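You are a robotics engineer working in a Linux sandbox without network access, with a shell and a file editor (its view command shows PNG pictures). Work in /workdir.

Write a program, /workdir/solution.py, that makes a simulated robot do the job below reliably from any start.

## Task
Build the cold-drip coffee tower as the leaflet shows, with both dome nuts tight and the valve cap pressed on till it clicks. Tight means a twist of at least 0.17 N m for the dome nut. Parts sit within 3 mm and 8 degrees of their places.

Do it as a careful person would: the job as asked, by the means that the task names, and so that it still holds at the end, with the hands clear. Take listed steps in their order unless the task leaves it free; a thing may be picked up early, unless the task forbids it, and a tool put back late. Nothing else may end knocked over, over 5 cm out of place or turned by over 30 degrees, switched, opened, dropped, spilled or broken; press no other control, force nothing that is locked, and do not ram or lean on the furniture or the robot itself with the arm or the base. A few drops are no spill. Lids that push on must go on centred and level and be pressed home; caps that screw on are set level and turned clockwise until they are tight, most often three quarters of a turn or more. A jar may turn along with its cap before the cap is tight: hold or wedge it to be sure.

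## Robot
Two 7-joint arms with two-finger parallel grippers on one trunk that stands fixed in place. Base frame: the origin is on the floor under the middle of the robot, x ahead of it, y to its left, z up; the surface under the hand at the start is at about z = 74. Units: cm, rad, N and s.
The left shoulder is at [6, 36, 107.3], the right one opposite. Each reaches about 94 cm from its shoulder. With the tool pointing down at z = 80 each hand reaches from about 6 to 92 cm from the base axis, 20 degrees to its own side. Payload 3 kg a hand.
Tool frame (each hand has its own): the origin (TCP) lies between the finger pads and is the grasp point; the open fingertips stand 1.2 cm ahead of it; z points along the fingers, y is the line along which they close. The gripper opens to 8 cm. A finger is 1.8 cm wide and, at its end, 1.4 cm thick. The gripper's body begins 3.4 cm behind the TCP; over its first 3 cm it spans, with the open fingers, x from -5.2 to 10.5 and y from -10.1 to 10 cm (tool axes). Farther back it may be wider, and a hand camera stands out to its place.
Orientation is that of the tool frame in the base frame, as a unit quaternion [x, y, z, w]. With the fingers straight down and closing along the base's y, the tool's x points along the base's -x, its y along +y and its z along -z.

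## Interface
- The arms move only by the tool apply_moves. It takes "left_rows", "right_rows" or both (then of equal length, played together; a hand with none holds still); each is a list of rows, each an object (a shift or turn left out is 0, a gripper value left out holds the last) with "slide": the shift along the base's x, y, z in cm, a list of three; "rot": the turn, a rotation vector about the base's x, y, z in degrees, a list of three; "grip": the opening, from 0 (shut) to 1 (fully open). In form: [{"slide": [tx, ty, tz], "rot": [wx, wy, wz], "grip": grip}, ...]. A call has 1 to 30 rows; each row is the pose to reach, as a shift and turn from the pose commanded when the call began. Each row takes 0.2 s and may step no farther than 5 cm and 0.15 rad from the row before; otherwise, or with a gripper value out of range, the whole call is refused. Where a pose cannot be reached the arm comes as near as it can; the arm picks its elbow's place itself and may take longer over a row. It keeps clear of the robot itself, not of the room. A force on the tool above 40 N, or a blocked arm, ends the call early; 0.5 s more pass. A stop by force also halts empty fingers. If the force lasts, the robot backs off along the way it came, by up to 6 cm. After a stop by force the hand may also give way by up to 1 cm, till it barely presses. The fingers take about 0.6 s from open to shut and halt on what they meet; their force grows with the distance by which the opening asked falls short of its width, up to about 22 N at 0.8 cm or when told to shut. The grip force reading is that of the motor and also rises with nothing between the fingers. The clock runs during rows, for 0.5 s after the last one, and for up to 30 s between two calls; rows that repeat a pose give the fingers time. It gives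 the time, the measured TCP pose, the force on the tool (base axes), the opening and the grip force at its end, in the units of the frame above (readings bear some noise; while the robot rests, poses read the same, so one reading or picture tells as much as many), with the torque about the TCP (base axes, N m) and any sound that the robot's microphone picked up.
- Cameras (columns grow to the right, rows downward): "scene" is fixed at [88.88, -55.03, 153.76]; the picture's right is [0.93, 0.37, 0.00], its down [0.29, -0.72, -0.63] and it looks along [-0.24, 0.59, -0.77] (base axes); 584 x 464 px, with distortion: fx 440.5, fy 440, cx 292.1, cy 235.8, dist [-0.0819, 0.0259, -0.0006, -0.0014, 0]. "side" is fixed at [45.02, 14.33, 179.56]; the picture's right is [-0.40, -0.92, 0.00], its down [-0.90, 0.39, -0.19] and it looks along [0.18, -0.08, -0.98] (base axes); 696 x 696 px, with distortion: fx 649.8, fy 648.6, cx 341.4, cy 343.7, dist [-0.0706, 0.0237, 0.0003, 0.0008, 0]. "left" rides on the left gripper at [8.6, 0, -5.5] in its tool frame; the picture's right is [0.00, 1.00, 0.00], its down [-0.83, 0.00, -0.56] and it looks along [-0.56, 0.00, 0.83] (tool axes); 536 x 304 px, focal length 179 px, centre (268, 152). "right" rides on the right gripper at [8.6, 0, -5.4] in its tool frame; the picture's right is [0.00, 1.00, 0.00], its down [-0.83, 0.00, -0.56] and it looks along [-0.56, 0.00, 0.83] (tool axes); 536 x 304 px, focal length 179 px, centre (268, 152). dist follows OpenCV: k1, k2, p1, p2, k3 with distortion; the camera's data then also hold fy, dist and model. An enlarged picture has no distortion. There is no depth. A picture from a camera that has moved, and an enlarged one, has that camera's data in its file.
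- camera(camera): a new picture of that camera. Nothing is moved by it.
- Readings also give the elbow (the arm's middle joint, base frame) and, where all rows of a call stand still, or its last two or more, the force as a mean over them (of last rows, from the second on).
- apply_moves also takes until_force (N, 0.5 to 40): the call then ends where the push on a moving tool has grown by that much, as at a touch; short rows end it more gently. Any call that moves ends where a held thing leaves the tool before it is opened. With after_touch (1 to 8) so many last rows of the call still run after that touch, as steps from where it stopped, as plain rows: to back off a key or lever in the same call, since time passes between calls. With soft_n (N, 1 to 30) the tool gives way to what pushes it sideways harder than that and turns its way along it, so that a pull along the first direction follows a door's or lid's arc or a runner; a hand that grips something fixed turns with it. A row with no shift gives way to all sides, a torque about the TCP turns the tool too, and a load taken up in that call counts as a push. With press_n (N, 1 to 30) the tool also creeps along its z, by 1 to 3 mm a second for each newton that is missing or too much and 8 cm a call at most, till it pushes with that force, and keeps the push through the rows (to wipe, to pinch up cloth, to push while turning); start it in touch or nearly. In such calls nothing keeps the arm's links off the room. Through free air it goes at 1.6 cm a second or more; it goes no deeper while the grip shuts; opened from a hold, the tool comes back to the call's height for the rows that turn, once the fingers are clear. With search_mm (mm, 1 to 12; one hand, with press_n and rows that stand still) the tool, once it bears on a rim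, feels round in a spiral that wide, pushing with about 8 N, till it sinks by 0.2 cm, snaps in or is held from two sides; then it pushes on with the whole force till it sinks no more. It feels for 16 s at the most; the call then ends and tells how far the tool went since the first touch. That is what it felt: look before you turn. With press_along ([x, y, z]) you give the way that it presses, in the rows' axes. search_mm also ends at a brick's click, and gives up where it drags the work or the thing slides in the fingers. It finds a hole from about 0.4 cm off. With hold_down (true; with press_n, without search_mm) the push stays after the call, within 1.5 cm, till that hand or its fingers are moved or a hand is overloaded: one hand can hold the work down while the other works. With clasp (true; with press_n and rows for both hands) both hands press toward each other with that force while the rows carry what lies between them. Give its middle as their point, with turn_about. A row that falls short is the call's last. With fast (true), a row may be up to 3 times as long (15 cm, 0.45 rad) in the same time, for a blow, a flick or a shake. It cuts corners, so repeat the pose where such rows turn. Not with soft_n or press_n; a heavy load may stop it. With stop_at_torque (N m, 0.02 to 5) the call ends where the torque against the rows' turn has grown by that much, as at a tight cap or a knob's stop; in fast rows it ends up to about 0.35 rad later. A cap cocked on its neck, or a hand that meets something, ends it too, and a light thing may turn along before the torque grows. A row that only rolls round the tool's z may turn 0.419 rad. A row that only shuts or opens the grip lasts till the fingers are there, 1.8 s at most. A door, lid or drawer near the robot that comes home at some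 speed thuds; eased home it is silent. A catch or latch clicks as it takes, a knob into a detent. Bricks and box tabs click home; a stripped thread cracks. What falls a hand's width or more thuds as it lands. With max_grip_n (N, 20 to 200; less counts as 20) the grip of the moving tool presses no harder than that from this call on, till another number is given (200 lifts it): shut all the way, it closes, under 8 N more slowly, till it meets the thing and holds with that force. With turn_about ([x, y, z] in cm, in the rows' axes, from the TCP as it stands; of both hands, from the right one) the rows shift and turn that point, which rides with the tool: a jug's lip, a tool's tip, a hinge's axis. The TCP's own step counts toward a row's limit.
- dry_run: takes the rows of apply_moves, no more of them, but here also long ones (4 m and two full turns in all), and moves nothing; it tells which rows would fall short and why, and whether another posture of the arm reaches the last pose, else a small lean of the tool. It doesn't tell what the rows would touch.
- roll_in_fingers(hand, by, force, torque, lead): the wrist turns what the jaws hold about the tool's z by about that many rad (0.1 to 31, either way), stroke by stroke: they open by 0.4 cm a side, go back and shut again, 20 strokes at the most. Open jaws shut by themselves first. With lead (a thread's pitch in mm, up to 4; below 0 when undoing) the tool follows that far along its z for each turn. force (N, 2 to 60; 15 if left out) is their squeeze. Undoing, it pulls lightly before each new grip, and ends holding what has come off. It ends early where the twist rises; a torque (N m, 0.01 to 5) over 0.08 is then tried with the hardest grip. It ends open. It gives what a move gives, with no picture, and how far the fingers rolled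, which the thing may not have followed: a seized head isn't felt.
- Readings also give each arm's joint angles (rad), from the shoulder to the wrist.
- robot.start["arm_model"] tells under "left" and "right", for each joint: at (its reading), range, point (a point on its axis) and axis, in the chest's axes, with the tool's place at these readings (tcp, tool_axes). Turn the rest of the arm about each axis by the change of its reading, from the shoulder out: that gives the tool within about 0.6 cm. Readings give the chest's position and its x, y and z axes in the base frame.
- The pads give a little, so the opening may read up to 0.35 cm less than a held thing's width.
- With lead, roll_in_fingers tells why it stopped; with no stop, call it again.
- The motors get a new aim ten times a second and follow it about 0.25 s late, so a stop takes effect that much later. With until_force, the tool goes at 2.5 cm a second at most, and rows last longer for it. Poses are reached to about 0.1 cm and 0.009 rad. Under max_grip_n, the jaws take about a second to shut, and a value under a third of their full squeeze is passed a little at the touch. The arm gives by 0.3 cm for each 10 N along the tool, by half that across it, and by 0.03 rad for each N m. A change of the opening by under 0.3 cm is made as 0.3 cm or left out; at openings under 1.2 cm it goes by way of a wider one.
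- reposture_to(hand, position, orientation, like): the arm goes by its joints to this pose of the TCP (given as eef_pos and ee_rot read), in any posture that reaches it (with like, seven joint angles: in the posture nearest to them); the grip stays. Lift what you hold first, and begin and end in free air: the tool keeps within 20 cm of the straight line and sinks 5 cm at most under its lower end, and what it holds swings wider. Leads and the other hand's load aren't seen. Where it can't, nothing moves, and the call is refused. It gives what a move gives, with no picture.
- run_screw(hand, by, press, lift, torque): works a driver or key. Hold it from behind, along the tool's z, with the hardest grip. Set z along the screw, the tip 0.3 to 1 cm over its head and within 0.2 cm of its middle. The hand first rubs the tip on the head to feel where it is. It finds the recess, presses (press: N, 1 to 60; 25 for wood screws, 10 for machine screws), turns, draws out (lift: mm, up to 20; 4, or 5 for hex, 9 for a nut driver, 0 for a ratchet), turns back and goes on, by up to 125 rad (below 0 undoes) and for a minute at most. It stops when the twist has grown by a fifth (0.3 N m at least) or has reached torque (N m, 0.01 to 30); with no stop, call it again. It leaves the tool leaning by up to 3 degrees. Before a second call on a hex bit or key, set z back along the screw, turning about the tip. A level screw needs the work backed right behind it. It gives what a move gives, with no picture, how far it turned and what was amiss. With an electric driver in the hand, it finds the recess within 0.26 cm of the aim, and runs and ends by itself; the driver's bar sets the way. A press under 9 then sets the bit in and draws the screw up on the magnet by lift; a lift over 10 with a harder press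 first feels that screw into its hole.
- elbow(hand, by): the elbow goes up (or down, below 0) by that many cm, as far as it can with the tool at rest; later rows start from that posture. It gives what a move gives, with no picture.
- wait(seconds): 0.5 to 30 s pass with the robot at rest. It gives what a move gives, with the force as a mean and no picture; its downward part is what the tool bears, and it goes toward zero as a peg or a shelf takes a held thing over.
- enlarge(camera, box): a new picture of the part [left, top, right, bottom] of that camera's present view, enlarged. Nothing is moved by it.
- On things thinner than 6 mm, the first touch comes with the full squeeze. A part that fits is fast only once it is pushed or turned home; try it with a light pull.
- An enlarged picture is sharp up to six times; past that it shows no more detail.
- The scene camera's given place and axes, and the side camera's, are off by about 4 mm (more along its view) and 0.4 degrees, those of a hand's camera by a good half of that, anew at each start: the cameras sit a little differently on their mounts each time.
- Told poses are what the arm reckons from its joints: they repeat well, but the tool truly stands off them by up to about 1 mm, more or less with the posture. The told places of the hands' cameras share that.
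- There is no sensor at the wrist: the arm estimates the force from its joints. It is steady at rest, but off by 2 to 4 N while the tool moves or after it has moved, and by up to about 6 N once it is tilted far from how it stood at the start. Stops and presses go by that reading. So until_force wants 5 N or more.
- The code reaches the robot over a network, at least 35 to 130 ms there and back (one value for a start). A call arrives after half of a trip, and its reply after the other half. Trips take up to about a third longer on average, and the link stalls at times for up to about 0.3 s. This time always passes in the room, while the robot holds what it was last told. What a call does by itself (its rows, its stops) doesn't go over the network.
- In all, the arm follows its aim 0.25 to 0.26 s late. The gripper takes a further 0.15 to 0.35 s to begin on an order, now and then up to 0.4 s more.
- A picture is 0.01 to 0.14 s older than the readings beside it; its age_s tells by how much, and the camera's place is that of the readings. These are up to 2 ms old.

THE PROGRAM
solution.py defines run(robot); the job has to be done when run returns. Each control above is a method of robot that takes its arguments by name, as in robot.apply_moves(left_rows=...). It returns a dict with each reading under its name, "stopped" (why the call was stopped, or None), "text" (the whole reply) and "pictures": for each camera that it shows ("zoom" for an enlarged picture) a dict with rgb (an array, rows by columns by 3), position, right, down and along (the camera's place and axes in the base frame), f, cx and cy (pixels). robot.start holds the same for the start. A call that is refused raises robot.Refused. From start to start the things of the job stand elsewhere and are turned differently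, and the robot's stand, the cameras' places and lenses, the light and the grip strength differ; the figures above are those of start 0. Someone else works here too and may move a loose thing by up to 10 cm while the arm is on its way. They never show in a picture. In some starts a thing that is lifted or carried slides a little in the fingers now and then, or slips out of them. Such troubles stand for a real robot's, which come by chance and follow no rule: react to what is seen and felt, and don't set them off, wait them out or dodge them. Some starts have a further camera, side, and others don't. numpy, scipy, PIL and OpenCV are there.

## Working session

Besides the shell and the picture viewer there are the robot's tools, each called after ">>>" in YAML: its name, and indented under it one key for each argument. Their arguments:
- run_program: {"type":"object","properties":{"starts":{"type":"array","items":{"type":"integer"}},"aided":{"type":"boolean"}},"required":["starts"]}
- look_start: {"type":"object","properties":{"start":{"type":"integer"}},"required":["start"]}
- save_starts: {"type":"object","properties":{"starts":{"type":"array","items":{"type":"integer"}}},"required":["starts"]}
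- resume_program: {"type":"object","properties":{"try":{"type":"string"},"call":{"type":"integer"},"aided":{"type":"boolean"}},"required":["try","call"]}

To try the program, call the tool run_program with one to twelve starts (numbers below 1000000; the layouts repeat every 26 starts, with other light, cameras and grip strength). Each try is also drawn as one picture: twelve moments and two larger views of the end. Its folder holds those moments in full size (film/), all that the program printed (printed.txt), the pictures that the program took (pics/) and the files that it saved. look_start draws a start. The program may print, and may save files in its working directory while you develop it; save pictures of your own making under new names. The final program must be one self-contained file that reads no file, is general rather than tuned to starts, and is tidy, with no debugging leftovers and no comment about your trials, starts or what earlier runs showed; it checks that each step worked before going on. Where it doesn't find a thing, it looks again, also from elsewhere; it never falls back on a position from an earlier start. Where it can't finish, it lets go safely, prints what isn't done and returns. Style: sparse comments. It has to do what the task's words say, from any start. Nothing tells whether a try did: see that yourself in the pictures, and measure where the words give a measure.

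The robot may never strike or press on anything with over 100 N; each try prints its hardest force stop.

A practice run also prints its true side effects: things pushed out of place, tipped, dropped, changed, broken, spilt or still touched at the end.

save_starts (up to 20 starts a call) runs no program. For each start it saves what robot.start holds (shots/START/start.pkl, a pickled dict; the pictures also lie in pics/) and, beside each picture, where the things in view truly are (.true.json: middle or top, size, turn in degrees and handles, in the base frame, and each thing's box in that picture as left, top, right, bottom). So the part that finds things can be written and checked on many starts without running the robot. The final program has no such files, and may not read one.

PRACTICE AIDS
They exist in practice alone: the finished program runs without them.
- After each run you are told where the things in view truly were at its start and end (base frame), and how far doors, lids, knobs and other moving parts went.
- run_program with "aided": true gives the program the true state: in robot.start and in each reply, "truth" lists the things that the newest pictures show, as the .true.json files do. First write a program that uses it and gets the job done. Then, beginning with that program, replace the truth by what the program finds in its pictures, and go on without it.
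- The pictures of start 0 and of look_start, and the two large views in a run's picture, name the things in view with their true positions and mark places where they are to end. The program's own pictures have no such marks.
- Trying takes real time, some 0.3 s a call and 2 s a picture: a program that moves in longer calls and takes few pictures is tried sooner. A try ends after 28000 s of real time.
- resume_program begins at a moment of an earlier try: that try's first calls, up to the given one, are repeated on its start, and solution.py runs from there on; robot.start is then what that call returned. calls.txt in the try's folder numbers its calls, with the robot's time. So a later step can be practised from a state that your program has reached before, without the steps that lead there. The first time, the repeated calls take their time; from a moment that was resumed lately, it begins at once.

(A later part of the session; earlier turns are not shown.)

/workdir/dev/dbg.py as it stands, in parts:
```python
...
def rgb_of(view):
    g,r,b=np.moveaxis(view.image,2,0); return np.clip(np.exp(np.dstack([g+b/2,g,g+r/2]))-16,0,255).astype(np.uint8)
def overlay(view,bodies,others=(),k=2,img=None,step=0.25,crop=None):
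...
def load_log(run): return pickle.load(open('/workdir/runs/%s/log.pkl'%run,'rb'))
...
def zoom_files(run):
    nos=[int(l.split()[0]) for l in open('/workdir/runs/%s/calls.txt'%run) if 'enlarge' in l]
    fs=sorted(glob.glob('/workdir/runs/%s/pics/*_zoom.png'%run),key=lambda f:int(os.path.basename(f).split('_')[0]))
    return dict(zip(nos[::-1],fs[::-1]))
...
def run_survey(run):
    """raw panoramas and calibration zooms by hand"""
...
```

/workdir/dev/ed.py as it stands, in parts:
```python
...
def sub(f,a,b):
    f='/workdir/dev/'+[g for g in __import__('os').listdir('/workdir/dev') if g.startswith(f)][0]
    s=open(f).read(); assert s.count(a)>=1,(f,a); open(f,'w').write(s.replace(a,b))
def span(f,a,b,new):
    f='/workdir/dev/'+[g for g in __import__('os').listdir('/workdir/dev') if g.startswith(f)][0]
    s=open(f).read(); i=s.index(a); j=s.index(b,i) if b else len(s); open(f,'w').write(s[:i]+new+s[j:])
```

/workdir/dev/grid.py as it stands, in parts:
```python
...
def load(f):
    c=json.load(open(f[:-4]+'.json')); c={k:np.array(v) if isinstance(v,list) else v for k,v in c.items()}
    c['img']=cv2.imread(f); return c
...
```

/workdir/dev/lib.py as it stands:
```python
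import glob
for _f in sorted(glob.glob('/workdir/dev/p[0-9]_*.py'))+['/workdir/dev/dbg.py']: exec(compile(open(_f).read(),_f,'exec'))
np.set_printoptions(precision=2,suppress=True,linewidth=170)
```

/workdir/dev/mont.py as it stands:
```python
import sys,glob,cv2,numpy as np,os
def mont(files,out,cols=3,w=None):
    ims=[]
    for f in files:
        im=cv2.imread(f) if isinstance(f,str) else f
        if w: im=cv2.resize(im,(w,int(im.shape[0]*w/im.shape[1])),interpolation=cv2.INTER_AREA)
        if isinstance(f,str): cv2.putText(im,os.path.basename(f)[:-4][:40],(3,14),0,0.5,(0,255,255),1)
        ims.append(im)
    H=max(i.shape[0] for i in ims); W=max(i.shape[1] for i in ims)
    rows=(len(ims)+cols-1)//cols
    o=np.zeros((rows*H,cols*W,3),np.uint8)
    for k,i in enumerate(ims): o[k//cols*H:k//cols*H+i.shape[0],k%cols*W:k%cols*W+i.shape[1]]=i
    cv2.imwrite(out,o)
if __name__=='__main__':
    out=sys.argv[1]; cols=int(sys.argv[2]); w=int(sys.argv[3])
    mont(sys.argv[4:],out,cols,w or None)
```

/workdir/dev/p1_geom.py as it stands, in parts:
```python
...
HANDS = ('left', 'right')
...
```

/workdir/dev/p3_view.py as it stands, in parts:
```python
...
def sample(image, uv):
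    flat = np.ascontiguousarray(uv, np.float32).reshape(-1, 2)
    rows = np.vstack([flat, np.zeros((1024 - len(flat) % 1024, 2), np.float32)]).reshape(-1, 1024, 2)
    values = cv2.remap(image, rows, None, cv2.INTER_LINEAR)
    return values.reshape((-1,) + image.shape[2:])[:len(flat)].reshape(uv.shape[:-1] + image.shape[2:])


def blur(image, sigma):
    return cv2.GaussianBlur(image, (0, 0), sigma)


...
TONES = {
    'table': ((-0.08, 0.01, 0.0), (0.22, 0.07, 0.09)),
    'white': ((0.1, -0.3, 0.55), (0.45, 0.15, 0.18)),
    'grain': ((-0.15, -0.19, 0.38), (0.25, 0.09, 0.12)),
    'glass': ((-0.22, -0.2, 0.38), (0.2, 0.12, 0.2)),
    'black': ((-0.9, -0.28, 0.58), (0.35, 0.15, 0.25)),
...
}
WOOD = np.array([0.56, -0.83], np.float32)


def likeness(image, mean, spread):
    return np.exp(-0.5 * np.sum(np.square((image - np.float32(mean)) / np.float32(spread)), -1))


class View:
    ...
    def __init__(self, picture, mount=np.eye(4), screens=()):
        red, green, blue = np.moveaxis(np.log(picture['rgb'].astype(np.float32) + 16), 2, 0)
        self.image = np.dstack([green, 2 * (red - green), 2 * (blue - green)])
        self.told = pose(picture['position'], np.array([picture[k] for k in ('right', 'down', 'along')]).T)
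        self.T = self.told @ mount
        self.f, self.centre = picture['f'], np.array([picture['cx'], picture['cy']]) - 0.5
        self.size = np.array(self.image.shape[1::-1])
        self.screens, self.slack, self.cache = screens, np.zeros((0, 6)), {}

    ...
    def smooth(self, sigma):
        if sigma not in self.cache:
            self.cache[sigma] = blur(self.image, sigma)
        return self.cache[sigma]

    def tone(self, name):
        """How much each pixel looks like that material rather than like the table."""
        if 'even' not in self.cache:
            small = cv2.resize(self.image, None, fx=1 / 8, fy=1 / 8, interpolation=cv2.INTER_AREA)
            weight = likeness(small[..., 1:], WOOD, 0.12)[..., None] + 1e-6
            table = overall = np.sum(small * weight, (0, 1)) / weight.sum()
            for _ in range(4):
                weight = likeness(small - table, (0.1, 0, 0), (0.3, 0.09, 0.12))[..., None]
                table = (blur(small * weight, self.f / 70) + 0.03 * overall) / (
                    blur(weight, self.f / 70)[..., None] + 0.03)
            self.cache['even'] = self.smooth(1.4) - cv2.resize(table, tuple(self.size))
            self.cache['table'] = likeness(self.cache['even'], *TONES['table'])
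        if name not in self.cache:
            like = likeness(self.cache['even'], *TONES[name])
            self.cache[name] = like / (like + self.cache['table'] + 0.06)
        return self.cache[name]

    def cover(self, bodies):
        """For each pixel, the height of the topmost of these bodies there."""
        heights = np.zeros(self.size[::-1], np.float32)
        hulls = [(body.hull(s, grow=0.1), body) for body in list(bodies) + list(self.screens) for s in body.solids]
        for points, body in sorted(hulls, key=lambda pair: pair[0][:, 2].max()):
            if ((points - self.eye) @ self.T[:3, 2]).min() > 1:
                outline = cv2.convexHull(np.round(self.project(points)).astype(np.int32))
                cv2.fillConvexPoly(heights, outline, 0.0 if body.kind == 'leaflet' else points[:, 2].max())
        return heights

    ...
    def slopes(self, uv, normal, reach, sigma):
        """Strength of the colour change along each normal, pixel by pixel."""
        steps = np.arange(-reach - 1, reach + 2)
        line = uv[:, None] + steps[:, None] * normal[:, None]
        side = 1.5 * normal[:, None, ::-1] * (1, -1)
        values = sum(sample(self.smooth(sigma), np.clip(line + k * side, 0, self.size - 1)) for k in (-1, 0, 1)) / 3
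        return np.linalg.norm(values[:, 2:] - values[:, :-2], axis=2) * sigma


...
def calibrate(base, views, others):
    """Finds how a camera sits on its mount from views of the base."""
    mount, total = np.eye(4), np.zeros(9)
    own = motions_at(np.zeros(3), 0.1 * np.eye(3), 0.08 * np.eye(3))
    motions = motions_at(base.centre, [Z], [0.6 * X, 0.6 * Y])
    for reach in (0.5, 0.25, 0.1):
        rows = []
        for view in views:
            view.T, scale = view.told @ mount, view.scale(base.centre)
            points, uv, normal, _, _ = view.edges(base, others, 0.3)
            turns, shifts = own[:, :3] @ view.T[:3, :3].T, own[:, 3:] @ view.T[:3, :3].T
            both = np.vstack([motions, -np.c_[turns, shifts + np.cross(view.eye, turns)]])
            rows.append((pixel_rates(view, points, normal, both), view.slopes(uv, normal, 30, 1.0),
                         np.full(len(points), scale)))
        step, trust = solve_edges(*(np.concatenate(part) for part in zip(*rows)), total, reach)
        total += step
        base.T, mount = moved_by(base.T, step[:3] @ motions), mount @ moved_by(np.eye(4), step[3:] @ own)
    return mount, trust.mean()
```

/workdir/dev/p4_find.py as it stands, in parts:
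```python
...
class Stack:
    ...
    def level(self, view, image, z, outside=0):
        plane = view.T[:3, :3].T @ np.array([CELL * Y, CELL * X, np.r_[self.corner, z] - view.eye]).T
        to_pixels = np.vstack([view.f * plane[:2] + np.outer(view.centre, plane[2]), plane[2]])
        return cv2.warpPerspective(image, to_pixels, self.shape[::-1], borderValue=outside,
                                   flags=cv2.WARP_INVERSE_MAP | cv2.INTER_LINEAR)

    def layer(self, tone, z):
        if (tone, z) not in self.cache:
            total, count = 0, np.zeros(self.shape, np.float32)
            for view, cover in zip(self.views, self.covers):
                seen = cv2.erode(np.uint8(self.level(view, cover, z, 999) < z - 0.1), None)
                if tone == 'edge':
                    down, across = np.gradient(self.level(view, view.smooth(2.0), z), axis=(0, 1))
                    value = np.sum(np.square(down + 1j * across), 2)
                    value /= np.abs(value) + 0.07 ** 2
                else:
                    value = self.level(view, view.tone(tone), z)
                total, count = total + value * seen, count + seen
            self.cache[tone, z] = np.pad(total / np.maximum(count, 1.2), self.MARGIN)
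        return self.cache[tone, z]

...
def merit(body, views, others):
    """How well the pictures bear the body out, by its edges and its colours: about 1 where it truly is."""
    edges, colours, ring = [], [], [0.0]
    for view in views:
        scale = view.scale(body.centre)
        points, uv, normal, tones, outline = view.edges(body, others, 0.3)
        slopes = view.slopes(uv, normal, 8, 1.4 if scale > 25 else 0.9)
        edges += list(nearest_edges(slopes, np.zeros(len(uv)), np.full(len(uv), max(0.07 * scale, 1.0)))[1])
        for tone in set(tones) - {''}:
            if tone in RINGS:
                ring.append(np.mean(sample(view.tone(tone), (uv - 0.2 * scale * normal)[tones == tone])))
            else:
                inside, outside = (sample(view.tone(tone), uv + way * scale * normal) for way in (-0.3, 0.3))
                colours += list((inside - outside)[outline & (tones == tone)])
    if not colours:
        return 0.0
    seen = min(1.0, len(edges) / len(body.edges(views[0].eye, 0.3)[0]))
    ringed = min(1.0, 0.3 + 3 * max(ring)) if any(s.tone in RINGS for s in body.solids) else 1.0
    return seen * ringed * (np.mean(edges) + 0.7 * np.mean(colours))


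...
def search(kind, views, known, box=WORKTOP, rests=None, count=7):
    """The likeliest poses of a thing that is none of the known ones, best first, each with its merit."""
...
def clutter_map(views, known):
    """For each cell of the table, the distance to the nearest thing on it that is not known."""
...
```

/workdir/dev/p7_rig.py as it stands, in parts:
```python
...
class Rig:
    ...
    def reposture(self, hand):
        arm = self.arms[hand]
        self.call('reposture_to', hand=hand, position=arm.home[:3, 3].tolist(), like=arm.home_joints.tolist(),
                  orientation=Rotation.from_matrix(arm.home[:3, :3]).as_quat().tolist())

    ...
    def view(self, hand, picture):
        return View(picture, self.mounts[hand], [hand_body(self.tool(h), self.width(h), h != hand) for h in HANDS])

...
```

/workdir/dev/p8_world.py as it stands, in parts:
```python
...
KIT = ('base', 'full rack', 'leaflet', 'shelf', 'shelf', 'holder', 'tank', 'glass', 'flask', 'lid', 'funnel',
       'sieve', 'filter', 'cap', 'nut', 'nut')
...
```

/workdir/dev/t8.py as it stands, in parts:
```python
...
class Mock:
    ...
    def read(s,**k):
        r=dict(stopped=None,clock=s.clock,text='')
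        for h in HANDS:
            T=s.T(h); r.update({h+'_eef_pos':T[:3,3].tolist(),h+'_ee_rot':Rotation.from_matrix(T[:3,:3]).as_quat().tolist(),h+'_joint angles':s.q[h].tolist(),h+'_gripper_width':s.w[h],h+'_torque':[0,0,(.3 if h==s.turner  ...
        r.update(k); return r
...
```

```bash
cd /workdir && cat dev/dbg.py | tail -n +1 | sed -n 45,120p | cut -c1-260; sed -n 1,35p runs/021_start9/printed.txt | cut -c1-170; sed -n 250,280p runs/021_start9/printed.txt | cut -c1-200; sed -n 106,122p runs/021_start10/printed.txt | cut -c1-200
```

```text
def survey_views(D,M):
    out=[]
    for k in range(3):
        for h in HANDS:
            wide=[p for p in D['log'] if p['hand']==h and p['tag']=='wide%d'%k][0]
            tiles=[p for p in D['log'] if p['hand']==h and p['tag']=='survey%d'%k]
            out.append(View(mosaic(wide,tiles),M[h]))
    return out
def views_of(s):
    MM=pickle.load(open('/workdir/dev/mounts.pkl','rb')); D=load_data(s); return survey_views(D,MM[s]),D
def truth_now(s,D):
    o={}
    for t in truth(s): o[(t['name'],tuple(np.round(np.array(t['centre'])/3)))]=t
    for t in D['start']['truth']:
        if not any(np.linalg.norm(np.array(t['centre'])-u['centre'])<1.5 and u['name']==t['name'] for u in o.values()): o[(t['name'],len(o))]=t
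    return list(o.values())
def ortho(V,z=74.5,res=.25,box=(30,104,-70,62)):
    xs=np.arange(box[1],box[0],-res); ys=np.arange(box[3],box[2],-res); g=np.dstack([*np.meshgrid(xs,ys,indexing='ij'),np.full((len(xs),len(ys)),z)])
    best=np.full(g.shape[:2],1e9); out=np.zeros(g.shape,np.uint8)
    for v in V:
        uv=v.project(g); d=np.where(v.shows(uv),np.linalg.norm(g-v.eye,axis=2),1e9); m=d<best; best[m]=d[m]; out[m]=sample(rgb_of(v),uv)[m]
    return out
def world_of(s):
    K=[Body(k,T) for k,T in pickle.load(open('/workdir/dev/found%d.pkl'%s,'rb'))]
    r=[b for b in K if b.kind=='full rack'][0]; K.remove(r); K.append(Body('rack',r.T))
    K+=[Body(k,r.T@pose((x,0,z))) for k,x,z in RACKED]
    return K
def describe(t,part):
    P=part.T@t.hold; Q=t.end@t.hold
    return '%s c%.1f lean %d/%d'%(t.hand[0],t.cost,angle(P[:3,2],-Z),angle(Q[:3,2],-Z))
def load_log(run): return pickle.load(open('/workdir/runs/%s/log.pkl'%run,'rb'))
def view_of(run,f,k=0):
    no,mount,screens,hand=f['views'][k]
    v=View(loadpic(zoom_file(run,no)),mount,[hand_body(*a) for a in screens]); v.no=no; v.hand=hand
    if k: v.slack=motions_at(v.eye,shifts=[.15*X,.15*Y,.03*Z])
    return v
def views_in(run,f): return [view_of(f.get('run',run),f,k) for k in range(len(f['views']))]
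def others_in(f): return [Body(a,T) for a,T in f['others']]
def show_fits(run,F,k=1,cols=4,crop=None,which='after',raw=False,size=None,only=None):
    ims=[]
    for f in F:
      for v in views_in(run,f)[only or slice(None)]:
        im=overlay(v,[Body(f['kind'],f[which])],others_in(f),k=k,crop=crop,step=(100 if raw else .25) )
        if size: im=fitsize(im,*size)
        cv2.putText(im,'%d %s %s %d'%(f['no'],f['by'][:9],f['kind'],100*f['share']),(3,14),0,.45,(255,255,255),1,cv2.LINE_AA); ims.append(im)
    mont(ims,'/workdir/v/a.png',cols)
def best_fits(L):
    o={}
    for f in L['fits']:
        key=(f['no'],f['kind'],f['by'],tuple(np.round(f['after'][:2,3]/4)) if f['by']=='track' else 0)
        if key not in o or f['by']=='refit' or (f['by']=='track_held' and f['share']>o[key]['share']+.08): o[key]=f
    return list(o.values())
@cache
def zoom_files(run):
    nos=[int(l.split()[0]) for l in open('/workdir/runs/%s/calls.txt'%run) if 'enlarge' in l]
    fs=sorted(glob.glob('/workdir/runs/%s/pics/*_zoom.png'%run),key=lambda f:int(os.path.basename(f).split('_')[0]))
    return dict(zip(nos[::-1],fs[::-1]))
def zoom_file(run,no): return zoom_files(run)[no]
def true_of(truth,body):
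    T=[t for t in truth or [] if NAMES.get(t['name'],t['name'])==body.kind]
    t=min(T,key=lambda t:np.linalg.norm(body.centre-t['centre'])) if T else None
    return t if t and np.linalg.norm(body.centre-t['centre'])<6 else None
def run_survey(run):
    """raw panoramas and calibration zooms by hand"""
    files=sorted(glob.glob('/workdir/runs/%s/pics/*.png'%run),key=lambda f:int(os.path.basename(f).split('_')[0]))
    files=[f for f in files if not os.path.basename(f).startswith('000')][2:]
    wide={h:[] for h in HANDS}
    for k in range(8):
        P=[loadpic(f) for f in files[5*k:5*k+5]]; wide[HANDS[k%2]].append(View(mosaic(P[0],P[1:])))
    return wide,dict(left=[View(loadpic(f)) for f in files[40:47]],right=[View(loadpic(f)) for f in files[47:54]])
[51 22s]     search base [(1.19, [62.4, 2.0, 76.0], 0)]
[51 22s]     search full rack [(0.95, [73.0, -26.3, 81.4], 0), (0.53, [34.3, -0.7, 81.4], 0)]
[51 22s]     search leaflet [(1.06, [92.3, -6.3, 86.9], 60), (0.76, [93.0, -14.0, 86.9], 60)]
[51 22s]     search shelf [(0.73, [59.5, -26.4, 76.0], 2), (0.73, [59.5, -26.4, 76.0], 0)]
[51 22s]     search shelf [(0.7, [50.7, -26.0, 76.1], 0), (0.7, [50.7, -26.0, 76.1], 0)]
[51 22s]     search holder [(0.79, [69.8, 21.8, 75.8], 0), (0.52, [69.8, 19.3, 75.7], 0)]
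[51 22s]     search tank [(0.92, [75.4, -6.1, 78.9], 0), (0.36, [93.2, -52.4, 77.3], 54)]
[51 22s]     search glass [(0.81, [87.3, 20.5, 78.2], 0), (0.42, [89.4, -19.1, 77.2], 55)]
[51 22s]     search flask [(0.95, [58.5, 22.1, 77.8], 0), (0.28, [34.8, -40.7, 77.8], 0)]
[51 22s]     search lid [(0.93, [43.3, 18.5, 74.8], 0), (0.45, [50.5, -1.3, 74.8], 0)]
[51 22s]     search funnel [(1.24, [50.8, -1.5, 74.8], 0), (0.75, [45.1, 9.2, 74.8], 0)]
[51 22s]     search sieve [(0.97, [45.3, 9.4, 74.7], 0), (0.36, [67.5, 43.8, 74.7], 0)]
[51 22s]     search filter [(1.11, [50.0, 27.4, 76.2], 0), (0.11, [41.9, -4.2, 76.2], 0)]
[51 22s]     search cap [(1.14, [42.8, -3.8, 74.9], 0), (0.51, [86.8, -12.3, 74.9], 0)]
[51 22s]     search nut [(1.2, [45.2, -9.4, 74.9], 0), (1.12, [58.0, -13.0, 74.9], 0)]
[51 22s]     search nut [(1.12, [58.0, -13.0, 74.9], 0), (0.6, [56.0, 46.7, 74.9], 0)]
[67 80s] calibrated n 11 q 0.58 [ 0.11  0.12 -0.03] [-0.05 -0.04 -0.21] [62.52  1.96 76.02]
[82 111s] calibrated n 11 q 0.58 [-0.05 -0.15 -0.04] [-0.21 -0.35  0.22] [62.46  1.84 76.02]
[82 111s]     search base [(1.26, [62.5, 1.9, 76.0], 0)]
[82 111s]     search full rack [(1.04, [73.2, -26.6, 81.4], 0), (0.63, [34.4, -2.6, 81.4], 0)]
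[82 111s]     search leaflet [(1.23, [92.5, -6.5, 86.9], 60), (0.9, [93.0, -11.9, 86.9], 60)]
[82 111s]     search shelf [(0.97, [59.5, -26.7, 76.0], 0), (0.97, [59.5, -26.7, 76.0], 0)]
[82 111s]     search shelf [(0.96, [50.6, -26.3, 76.0], 0), (0.96, [50.6, -26.3, 76.0], 0)]
[82 111s]     search holder [(0.81, [70.0, 21.8, 75.7], 0), (0.53, [70.0, 19.1, 75.8], 0)]
[82 111s]     search tank [(1.03, [75.6, -6.3, 78.7], 0), (0.37, [93.0, -52.8, 77.6], 53)]
[82 111s]     search glass [(0.95, [87.7, 20.3, 77.9], 0), (0.41, [90.0, -21.7, 77.0], 52)]
[82 111s]     search flask [(1.05, [58.7, 22.1, 77.8], 0), (0.31, [34.6, -41.0, 77.8], 0)]
[82 111s]     search lid [(0.86, [43.5, 18.4, 74.8], 0), (0.42, [50.6, -1.6, 74.8], 0)]
[82 111s]     search funnel [(1.34, [50.9, -1.6, 74.8], 0), (0.77, [45.4, 9.1, 74.8], 0)]
[82 111s]     search sieve [(1.09, [45.4, 9.2, 74.7], 0), (0.42, [67.6, 43.9, 74.7], 0)]
[82 111s]     search filter [(1.27, [50.2, 27.3, 76.2], 0), (0.18, [42.4, -3.1, 76.2], 0)]
[82 111s]     search cap [(1.38, [43.0, -3.9, 74.9], 0), (0.47, [81.6, -55.2, 74.9], 0)]
[82 111s]     search nut [(1.32, [58.2, -13.3, 74.9], 0), (1.31, [45.4, -9.6, 74.9], 0)]
[82 111s]     search nut [(1.31, [45.4, -9.6, 74.9], 0), (0.62, [56.1, 46.7, 74.9], 0)]
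[82 111s] awkward []
[701 1055s]     stroke False 87 of 87 z 101.84 w 2.42 F [-1.3, 0.1, 4.2] Tz -0.02 helper F [-1.9, -0.4, 0.6] Tz 0.2
[705 1064s]     stroke True 85 of 86 z 101.81 w 2.38 F [1.1, 1.4, 1.8] Tz 0.2 helper F [-2.1, -1.4, 0.9] Tz 0.31
[709 1070s]     stroke True 1 of 87 z 101.86 w 2.42 F [0.1, 0.0, 2.7] Tz 0.04 helper F [-1.5, -1.0, 1.1] Tz 0.37
[713 1074s]     stroke True 0 of 86 z 101.85 w 2.41 F [-0.2, -1.0, 0.8] Tz -0.1 helper F [-1.1, -1.8, 1.0] Tz 0.39
[717 1077s]     stroke True 0 of 87 z 101.85 w 2.41 F [0.3, 0.2, 1.1] Tz -0.01 helper F [-0.5, -1.5, 1.1] Tz 0.36
[721 1083s]     stroke False 36 of 36 z 101.82 w 2.42 F [-1.1, -0.6, 1.0] Tz 0.22 helper F [-0.7, -1.1, 0.6] Tz 0.03
[730 1100s]     verify nut v2 share 0.69 moved [ 0.09 -0.04  0.03] turn [ 0.2  -0.03  0.  ] ERR [-0.12 -0.07 -0.05] tilt 0.2/0
[732 1105s] STEP 13 tank real 1328
[732 1105s]   pick tank [75.59 -6.27 78.68] tilt 0 right cost 1.9 lean 20/20 hold [0. 0. 8.] to [62.46  1.9  97.52]
[735 1108s]     refit tank v2 merit 0.15 share 0.09 moved [0.23 0.03 0.03] 
[735 1108s] TROUBLE ('the tank is no longer where it was',) run>build>do_step>set_on>pick>grasp
Trying again: the tank is no longer where it was
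[788 1140s]     recheck needle merit 1.17 moved [0.01 0.02 0.  ]
[788 1140s]     recheck tank merit 0.07 moved [ 0.07  0.3  -0.36]
[788 1140s]     recheck lid merit 0.86 moved [-0.01  0.01  0.  ]
[788 1140s]     recheck cap merit 1.37 moved [0.01 0.03 0.  ]
[788 1140s]     recheck holder merit 0.57 moved [0.01 0.01 0.  ]
[788 1140s]     search tank [(0.88, [75.4, 1.2, 76.6], 90), (0.38, [74.6, 1.6, 77.8], 57)]
[788 1140s] awkward [('tank', inf)]
[788 1140s] STEP 13 tank real 1352
[788 1140s] TROUBLE ('no way is found to bring the tank to its place',) _run_module_as_main>_run_code><module>>run>build>do_step
Trying again: no way is found to bring the tank to its place
[838 1171s]     recheck needle merit 1.13 moved [-0.01 -0.01  0.  ]
[838 1171s]     recheck lid merit 0.80 moved [-0.   -0.01  0.  ]
[838 1171s]     recheck cap merit 1.43 moved [-0.02 -0.03  0.  ]
[838 1171s]     recheck tank merit 0.62 moved [ 0.01 -0.02 -0.03]
[838 1171s]     recheck holder merit 0.58 moved [-0.04  0.   -0.  ]
[838 1171s] awkward [('tank', inf)]
[838 1171s] STEP 13 tank real 1372
[838 1171s] TROUBLE ('no way is found to bring the tank to its place',) _run_module_as_main>_run_code><module>>run>build>do_step
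Trying again: no way is found to bring the tank to its place
[264 350s]     track shelf v2 share 0.81 moved [ 0.01 -0.01 -0.  ] turn [ 0.04 -0.    0.  ] ERR [ 0.02 -0.03 -0.08] tilt 0.1/0 yaw 0.2
[268 356s]     feel 8 met True left [ 0.06 -0.02  0.56] F [-0.7, -2.2, -1.6]
[272 360s]     verify glass v2 share 0.48 moved [ 0.02 -0.01 -0.03] turn [ 0.3   0.19 -0.  ] ERR [-0.06  0.07 -0.11] tilt 0.4/0
[275 368s] STEP 6 filter real 335
[275 368s]   pick filter [ 54.82 -20.73  76.21] tilt 0 right cost 1.3 lean 0/0 hold [0. 0. 5.] to [63.42 -3.08 91.47]
[278 371s]     refit filter v2 merit 1.48 share 0.73 moved [ 0.03 -0.04  0.  ] ERR [-0.05  0.02  0.01] tilt 0.0/0
[282 376s]     feel 10 met False left [-0.07 -0.01  0.05] F [2.2, -0.4, -1.4]
[286 380s] TROUBLE ('the filter is not in the fingers',) run>build>do_step>set_on>pick>grasp
Trying again: the filter is not in the fingers
[339 414s]     recheck upper post merit 1.11 moved [-0.05 -0.01 -0.  ]
[339 414s]     recheck upper post merit 1.11 moved [-0.03  0.    0.  ]
[339 414s]     recheck needle merit 1.18 moved [-0.03  0.02  0.  ]
[339 414s]     recheck shelf merit 0.90 moved [-0.03 -0.02 -0.  ]
[339 414s]     recheck tank merit 1.05 moved [-0.01 -0.01 -0.  ]
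[339 414s]     recheck lid merit 1.07 moved [-0.01 -0.02  0.  ]
[339 414s]     recheck sieve merit 1.15 moved [-0.02 -0.04  0.  ]
[339 414s]     recheck filter merit 0.04 moved [0.29 0.05 0.  ]
```

```bash
cd /workdir && sed -n 122,140p runs/021_start10/printed.txt | cut -c1-170; python3 - <<'E'
exec(open('/workdir/dev/lib.py').read())
L=load_log('021_start9')
last=None
for f in L['fits']:
    for t in f['truth'] or []:
        if t['name']=='water tank':
            k=(tuple(t['centre']),t['tilt'])
            if k!=last: print(f['no'],f['kind'],f['by'],k); last=k
L=load_log('021_start10')
last=None
for f in L['fits']:
    for t in f['truth'] or []:
        if t['name']=='filter disc':
            k=(tuple(t['centre']),t['tilt'])
            if k!=last: print(f['no'],f['kind'],f['by'],k); last=k
E
```

```text
[339 414s]     recheck filter merit 0.04 moved [0.29 0.05 0.  ]
[339 414s]     recheck cap merit 1.30 moved [-0.03 -0.02  0.  ]
[339 414s]     recheck nut merit 1.29 moved [-0.01 -0.01  0.  ]
[339 414s]     recheck nut merit 1.26 moved [-0.01 -0.02  0.  ]
[339 414s]     recheck holder merit 0.73 moved [-0.   -0.01  0.  ]
[339 414s]     search filter [(1.34, [56.6, -15.0, 76.2], 0), (0.43, [91.2, -28.0, 76.2], 0)]
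[339 414s] awkward []
[339 414s] STEP 6 filter real 372
[339 414s]   pick filter [ 56.55 -14.99  76.21] tilt 0 right cost 1.4 lean 0/0 hold [0. 0. 5.] to [63.42 -3.08 91.47]
[342 424s]     refit filter v2 merit 1.47 share 0.71 moved [0.   0.07 0.  ] ERR [-0.05  0.08  0.01] tilt 0.0/0
[344 428s]     feel 10 met False left [-0.03  0.06 -0.01] F [1.2, 0.6, -0.9]
[351 433s]     held filter shares [63, 36, 51, 57, 31, 37, 29, 23, 41] slid(tool) [0.   0.03 0.04] swung [-0.49 -0.37 -0.01] w 1.25 v2 ERR [-0.07  0.05 -0.09] tilt 0.6/0
[355 438s]     track_base base v1 share 0.73 moved [ 0.02  0.01 -0.  ] turn [ 0.    0.   -0.07] ERR [ 0.04  0.03 -0.08] tilt 0.0/0 yaw -0.5
[357 438s]     held filter shares [59, 34, 39, 32, 31, 29, 27, 27, 31] slid(tool) [-0.    0.02 -0.02] swung [ 0.04 -0.08 -0.01] w 1.25 v2 ERR [-0.06  0.04 -0.04] tilt 0.4
[357 438s]     track glass v2 share 0.45 moved [-0.1  -0.04 -0.  ] turn [ 0.09 -0.46 -0.  ] ERR [-0.14  0.04 -0.08] tilt 0.5/0
[360 440s]     held filter shares [45, 42, 32, 38, 39, 31, 28, 30, 29] slid(tool) [-0.04 -0.01  0.22] swung [ 0.06 -0.99  0.01] w 1.25 v2 ERR [-0.03  0.11 -0.31] tilt 1.1
[360 440s]     track glass v2 share 0.47 moved [-0.02 -0.01 -0.  ] turn [ 0.13 -0.13 -0.  ] ERR [-0.16  0.03 -0.08] tilt 0.6/0
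[362 443s]     feel 8 met False left [0.03 0.01 0.01] F [1.5, 1.1, -1.5]
[366 446s]     verify filter v2 share 0.47 moved [-0.01  0.06  0.09] turn [-0.41  0.31  0.  ] ERR [-0.1   0.05 -0.03] tilt 0.5/0
84 flask refit ((75.6, -6.1, 78.8), 0)
734 tank refit ((75.4, 1.3, 76.9), 90)
84 flask refit ((54.9, -20.8, 76.2), 0)
341 filter refit ((56.6, -15.0, 76.2), 0)
350 filter track_held ((56.6, -14.9, 80.8), 0)
355 base track_base ((63.5, -3.2, 97.6), 1)
359 filter track_held ((63.4, -3.2, 96.1), 1)
365 filter verify ((63.4, -3.2, 91.7), 0)
518 base track_base ((63.4, -3.1, 91.7), 0)
519 nut track_held ((63.4, -3.2, 91.7), 0)
602 nut verify ((63.5, -3.1, 91.7), 0)
```

View /workdir/runs/021_start9/film.png

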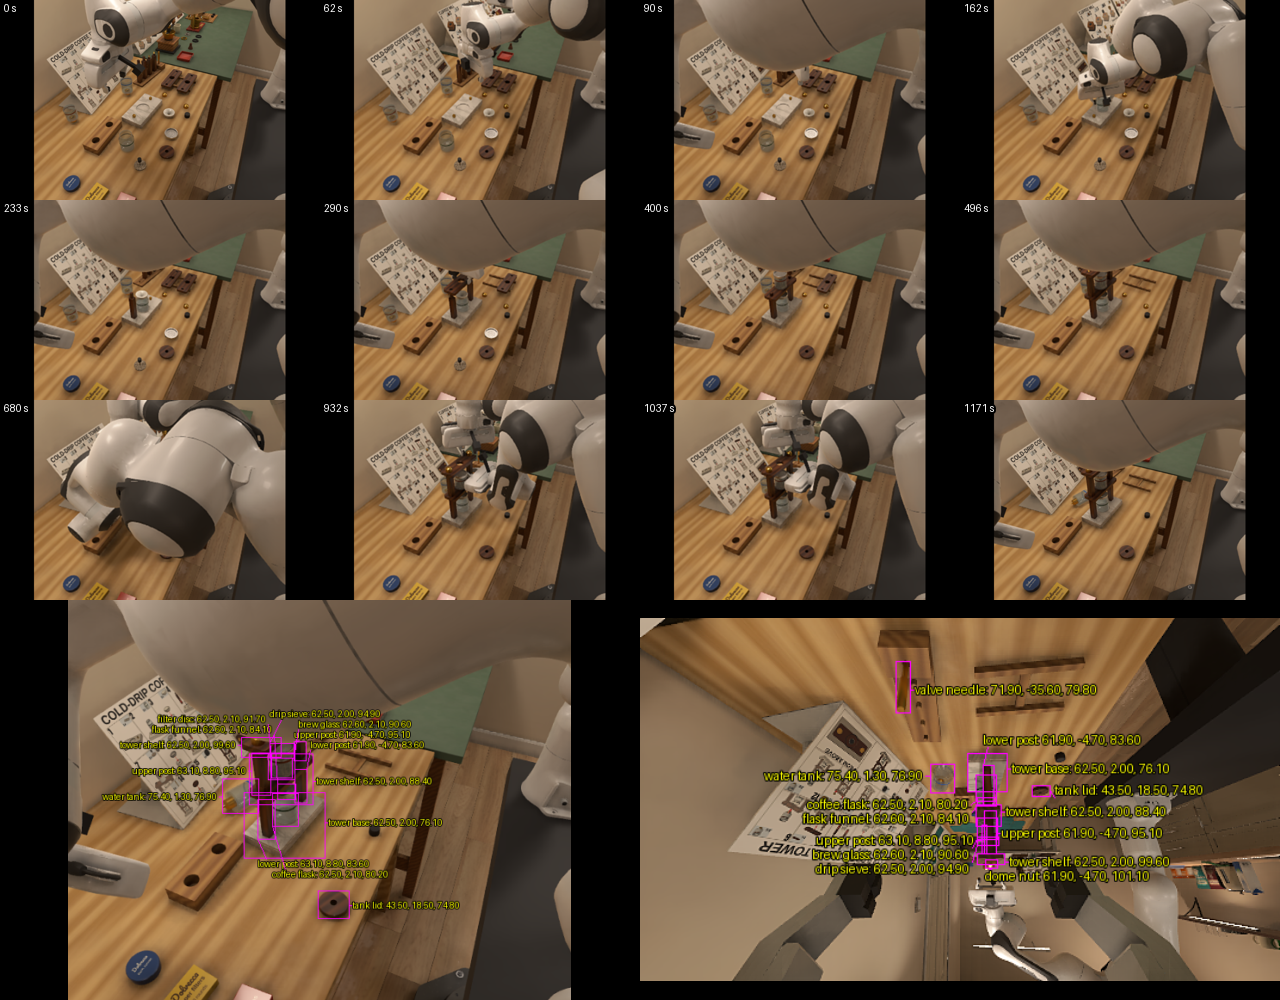

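```bash
cd /workdir && grep -n "thud\|apply_moves \[" runs/021_start9/printed.txt | cut -c1-220 | head -20; sed -n 170,185p runs/021_start9/printed.txt | cut -c1-200; sed -n 207,222p runs/021_start9/printed.txt | cut -c1-200
```

```text
[425 496s] STEP 11 nut real 424
[425 496s]   pick nut [45.44 -9.61 74.86] tilt 0 right cost 3.2 lean 0/0 hold [0.   0.   1.65] to [ 63.04   8.61 100.12]
[429 504s]     refit nut v2 merit 1.45 share 0.78 moved [-0.08  0.15  0.  ] 
[433 509s]     feel 10 met False left [ 0.01  0.01 -0.01] F [-1.1, -0.4, 2.4]
[440 514s]     held nut shares [79, 21, 13] slid(tool) [-0.02 -0.01 -0.04] swung [ 0.04 -0.06 -0.  ] w 2.41 v2 
[445 524s]     track upper post v2 share 0.62 moved [ 0.04  0.08 -0.  ] turn [-0.42  0.02  1.08] ERR [ 0.   -0.06 -0.08] tilt 0.2/0 yaw 0.9
[449 529s]     feel 10 met False left [ 0.06  0.05 -0.03] F [0.0, 2.4, 1.5]
[456 539s]     track_base base v1 share 0.65 moved [0.01 0.02 0.  ] turn [ 0.    0.   -0.06] ERR [-0.05 -0.14 -0.08] tilt 0.0/0 yaw -0.1
[458 539s]     held nut shares [81, 77, 17] slid(tool) [0.01 0.   0.07] swung [-0.   -0.04  0.  ] w 2.40 v2 
[458 539s]     track upper post v2 share 0.52 moved [-0.06 -0.02 -0.  ] turn [-0.13 -0.4  -0.11] ERR [-0.11 -0.09 -0.08] tilt 0.4/0 yaw -0.2
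[461 540s]     held nut shares [82, 21, 23] slid(tool) [ 0.    0.   -0.06] swung [ 0.   -0.03  0.  ] w 2.40 v2 
[461 540s]     track upper post v2 share 0.51 moved [ 0.03  0.03 -0.  ] turn [-0.47  0.18  0.17] ERR [-0.08  0.04 -0.08] tilt 0.6/0 yaw -0.1
[465 544s]     feel 8 met True left [ 0.04 -0.02  1.11] F [1.9, -0.7, 2.9]
[465 544s]     free turn -1 35
[465 544s]     free turn 1 170
[466 546s]     stroke False 26 of 27 z 102.26 w 2.40 F [1.7, 0.0, 0.9] Tz 0.06 helper F [-0.5, 2.2, 1.4] Tz 0.29
[554 776s] STEP 12 nut real 860
[554 776s]   pick nut [ 58.16 -13.3   74.86] tilt 0 right cost 4.9 lean 0/0 hold [0.   0.   1.65] to [ 61.84  -4.91 100.12]
[557 780s]     refit nut v2 merit 1.33 share 0.65 moved [-0.09  0.12  0.  ] ERR [-0.13 -0.08 -0.04] tilt 0.0/0
[561 785s]     feel 10 met False left [0.03 0.03 0.05] F [0.2, -1.3, 1.4]
[568 790s]     held nut shares [78, 32, 30] slid(tool) [-0.04 -0.    0.03] swung [ 0.02 -0.04  0.  ] w 2.38 v2 ERR [-0.12 -0.05 -0.01] tilt 0.0/0
[575 807s]     track_base base v1 share 0.62 moved [0.09 0.23 0.  ] turn [ 0.    0.   -0.14] ERR [ 0.04  0.09 -0.08] tilt 0.0/0 yaw -0.3
[577 807s]     track upper post v2 share 0.70 moved [ 0.09 -0.03 -0.  ] turn [0.39 0.27 2.85] ERR [ 0.08  0.03 -0.08] tilt 0.3/0 yaw 2.8
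[581 812s]     feel 10 met False left [-0.    0.01 -0.06] F [-1.6, -1.0, 0.6]
[585 818s]     track_base base v1 share 0.83 moved [-0.07 -0.19 -0.  ] turn [ 0.    0.   -0.01] ERR [-0.04 -0.1  -0.08] tilt 0.0/0 yaw -0.3
[586 818s]     held nut shares [75, 19, 15] slid(tool) [-0.01  0.    0.04] swung [-0.01  0.05  0.  ] w 2.38 v1 ERR [-0.04 -0.07 -0.11] tilt 0.5/0
[586 818s]     track upper post v1 share 0.64 moved [-0.1   0.05 -0.  ] turn [-0.13 -0.36  0.1 ] ERR [-0.06 -0.11 -0.08] tilt 0.4/0 yaw -0.2
[588 819s]     held nut shares [83, 26, 22] slid(tool) [-0.01  0.   -0.03] swung [0.   0.01 0.  ] w 2.38 v1 ERR [-0.05 -0.02 -0.03] tilt 0.2/0
[588 819s]     track upper post v1 share 0.70 moved [-0.01  0.05 -0.  ] turn [-0.26  0.    0.22] ERR [-0.07 -0.07 -0.08] tilt 0.5/0 yaw 0.0
[592 823s]     feel 8 met True left [-0.    0.    1.11] F [0.2, -1.2, 2.4]
[592 823s]     free turn -1 95
[592 823s]     free turn 1 0
```

```bash
cd /workdir && python3 - <<'E'
exec(open('/workdir/dev/lib.py').read())
run='021_start9'; ims=[]
P=np.array([75.6,-6.1,79.])
for no,f in sorted(zoom_files(run).items()):
    if no<84 or no>736: continue
    c=json.load(open(f[:-4]+'.json')); R=np.array([c['right'],c['down'],c['along']]); l=R@(P-c['position'])
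    u,v=c['cx']+c['f']*l[0]/l[2],c['cy']+c['f']*l[1]/l[2]
    if l[2]>0 and 0<u<536 and 0<v<304:
        im=cv2.imread(f)[...,::-1]; r=int(9*c['f']/l[2]); im=cv2.copyMakeBorder(im,r,r,r,r,0)[int(v):int(v)+2*r,int(u):int(u)+2*r]
        im=cv2.resize((255*(im/255.)**.7).astype(np.uint8),(110,110)); cv2.putText(im,str(no),(2,12),0,.45,(255,255,255),1); ims.append(im)
print(len(ims)); ims=ims[::max(1,len(ims)//40)]
mont(ims,'/workdir/v/a.png',10)
E
```

```text
57
```

View /workdir/v/a.png

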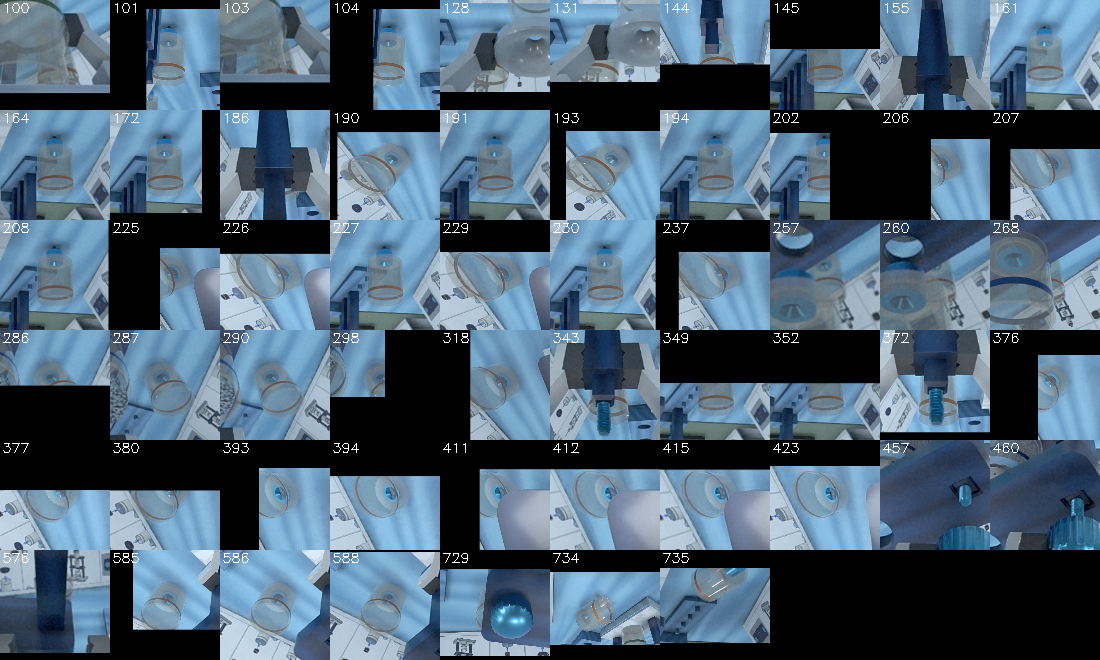

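```bash
cd /workdir && cat dev/ed.py
python3 - <<'E'
exec(open('/workdir/dev/ed.py').read())
sub('p3','''WOOD = np.array([0.56, -0.83], np.float32)
''','''WOOD = np.array([0.56, -0.83], np.float32)
LEVELS = np.float32(4096)
''')
sub('p3','''self.image = np.dstack([green, 2 * (red - green), 2 * (blue - green)])''','''self.image = np.int16(LEVELS * np.dstack([green, 2 * (red - green), 2 * (blue - green)]))''')
span('p3','''    def tone(self, name):''','''    def cover(self''','''    def tone(self, name):
        """How much each pixel looks like that material rather than like the table, from 0 to 255."""
        if name not in self.cache:
            small = cv2.resize(self.image, None, fx=1 / 8, fy=1 / 8, interpolation=cv2.INTER_AREA) / LEVELS
            weight = likeness(small[..., 1:], WOOD, 0.12)[..., None] + 1e-6
            table = overall = np.sum(small * weight, (0, 1)) / weight.sum()
            for _ in range(4):
                weight = likeness(small - table, (0.1, 0, 0), (0.3, 0.09, 0.12))[..., None]
                table = (blur(small * weight, self.f / 70) + 0.03 * overall) / (
                    blur(weight, self.f / 70)[..., None] + 0.03)
            even = blur(self.image, 1.4) / LEVELS - cv2.resize(table, tuple(self.size))
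            rival = likeness(even, *TONES['table']) + 0.06
            for tone, colour in TONES.items():
                like = likeness(even, *colour)
                self.cache[tone] = np.uint8(255 * like / (like + rival))
        return self.cache[name]

''')
sub('p3','''    return np.exp(-0.5 * np.sum(np.square((image - np.float32(mean)) / np.float32(spread)), -1))''',
'''    return np.exp(np.square(image - np.float32(mean)) @ (-0.5 / np.square(np.float32(spread))))''')
sub('p3','''likeness(small[..., 1:], WOOD, 0.12)''','''likeness(small[..., 1:], WOOD, (0.12, 0.12))''')
sub('p3','''        values = sum(sample(self.smooth(sigma), np.clip(line + k * side, 0, self.size - 1)) for k in (-1, 0, 1)) / 3
''','''        values = sum(sample(self.smooth(sigma), np.clip(line + k * side, 0, self.size - 1)) / (3 * LEVELS)
                     for k in (-1, 0, 1))
''')
sub('p3','view.slopes(uv, normal, 30, 1.0)','view.slopes(uv, normal, 30, 0.9)')
sub('p4','np.gradient(self.level(view, view.smooth(2.0), z), axis=(0, 1))','np.gradient(self.level(view, view.smooth(2.0), z) / LEVELS, axis=(0, 1))')
sub('p4','value = self.level(view, view.tone(tone), z)','value = self.level(view, view.tone(tone), z) / np.float32(255)')
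sub('p4','(uv - 0.2 * scale * normal)[tones == tone])))','(uv - 0.2 * scale * normal)[tones == tone])) / 255)')
sub('p4','(sample(view.tone(tone), uv + way * scale * normal) for way in (-0.3, 0.3))','(sample(view.tone(tone), uv + way * scale * normal) / 255 for way in (-0.3, 0.3))')
s=open('/workdir/dev/dbg.py').read().replace("np.moveaxis(view.image,2,0)","np.moveaxis(view.image/LEVELS,2,0)"); open('/workdir/dev/dbg.py','w').write(s)
E
cat > /tmp/m.py <<'E'
exec(open('/workdir/dev/lib.py').read())
import resource
mem=lambda:resource.getrusage(0).ru_maxrss//1024
print('base',mem())
run='021_start9'; L=load_log(run); wide,close=run_survey(run); M=L['states'][0]['mounts']
V=[]
for h in HANDS:
    for v in wide[h]: v.T=v.told@M[h]; V.append(v)
print('views',mem(),V[0].size); t=time.time()
K=[]
for kind in KIT:
    F=search(kind,V,K); K.append(F[0][1]); print(kind,'%.2f'%F[0][0],F[0][1].centre,end=' | ')
clutter_map(V,K)
print(mem(),time.time()-t)
E
OMP_NUM_THREADS=1 python3 /tmp/m.py
```

```text
import re
def sub(f,a,b):
    f='/workdir/dev/'+[g for g in __import__('os').listdir('/workdir/dev') if g.startswith(f)][0]
    s=open(f).read(); assert s.count(a)>=1,(f,a); open(f,'w').write(s.replace(a,b))
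def span(f,a,b,new):
    f='/workdir/dev/'+[g for g in __import__('os').listdir('/workdir/dev') if g.startswith(f)][0]
    s=open(f).read(); i=s.index(a); j=s.index(b,i) if b else len(s); open(f,'w').write(s[:i]+new+s[j:])
base 79
views 150 [1072  608]
base 1.26 [62.48  1.89 76.02] | full rack 1.04 [ 73.16 -26.59  81.4 ] | leaflet 1.23 [92.55 -6.55 86.89] | shelf 0.97 [ 59.53 -26.68  76.04] | shelf 0.96 [ 50.56 -26.32  76.02] | holder 0.81 [69.97 21.8  75.75] | tank 1.03 [75.59 -6.28 78.68] | glass 0.95 [87.69 20.34 77.92] | flask 1.05 [58.68 22.06 77.8 ] | lid 0.86 [43.49 18.38 74.8 ] | funnel 1.34 [50.94 -1.58 74.81] | sieve 1.09 [45.45  9.25 74.73] | filter 1.27 [50.21 27.27 76.21] | cap 1.38 [42.97 -3.91 74.9 ] | nut 1.32 [ 58.16 -13.3   74.86] | nut 1.31 [45.44 -9.61 74.86] | 315 19.991201639175415
```

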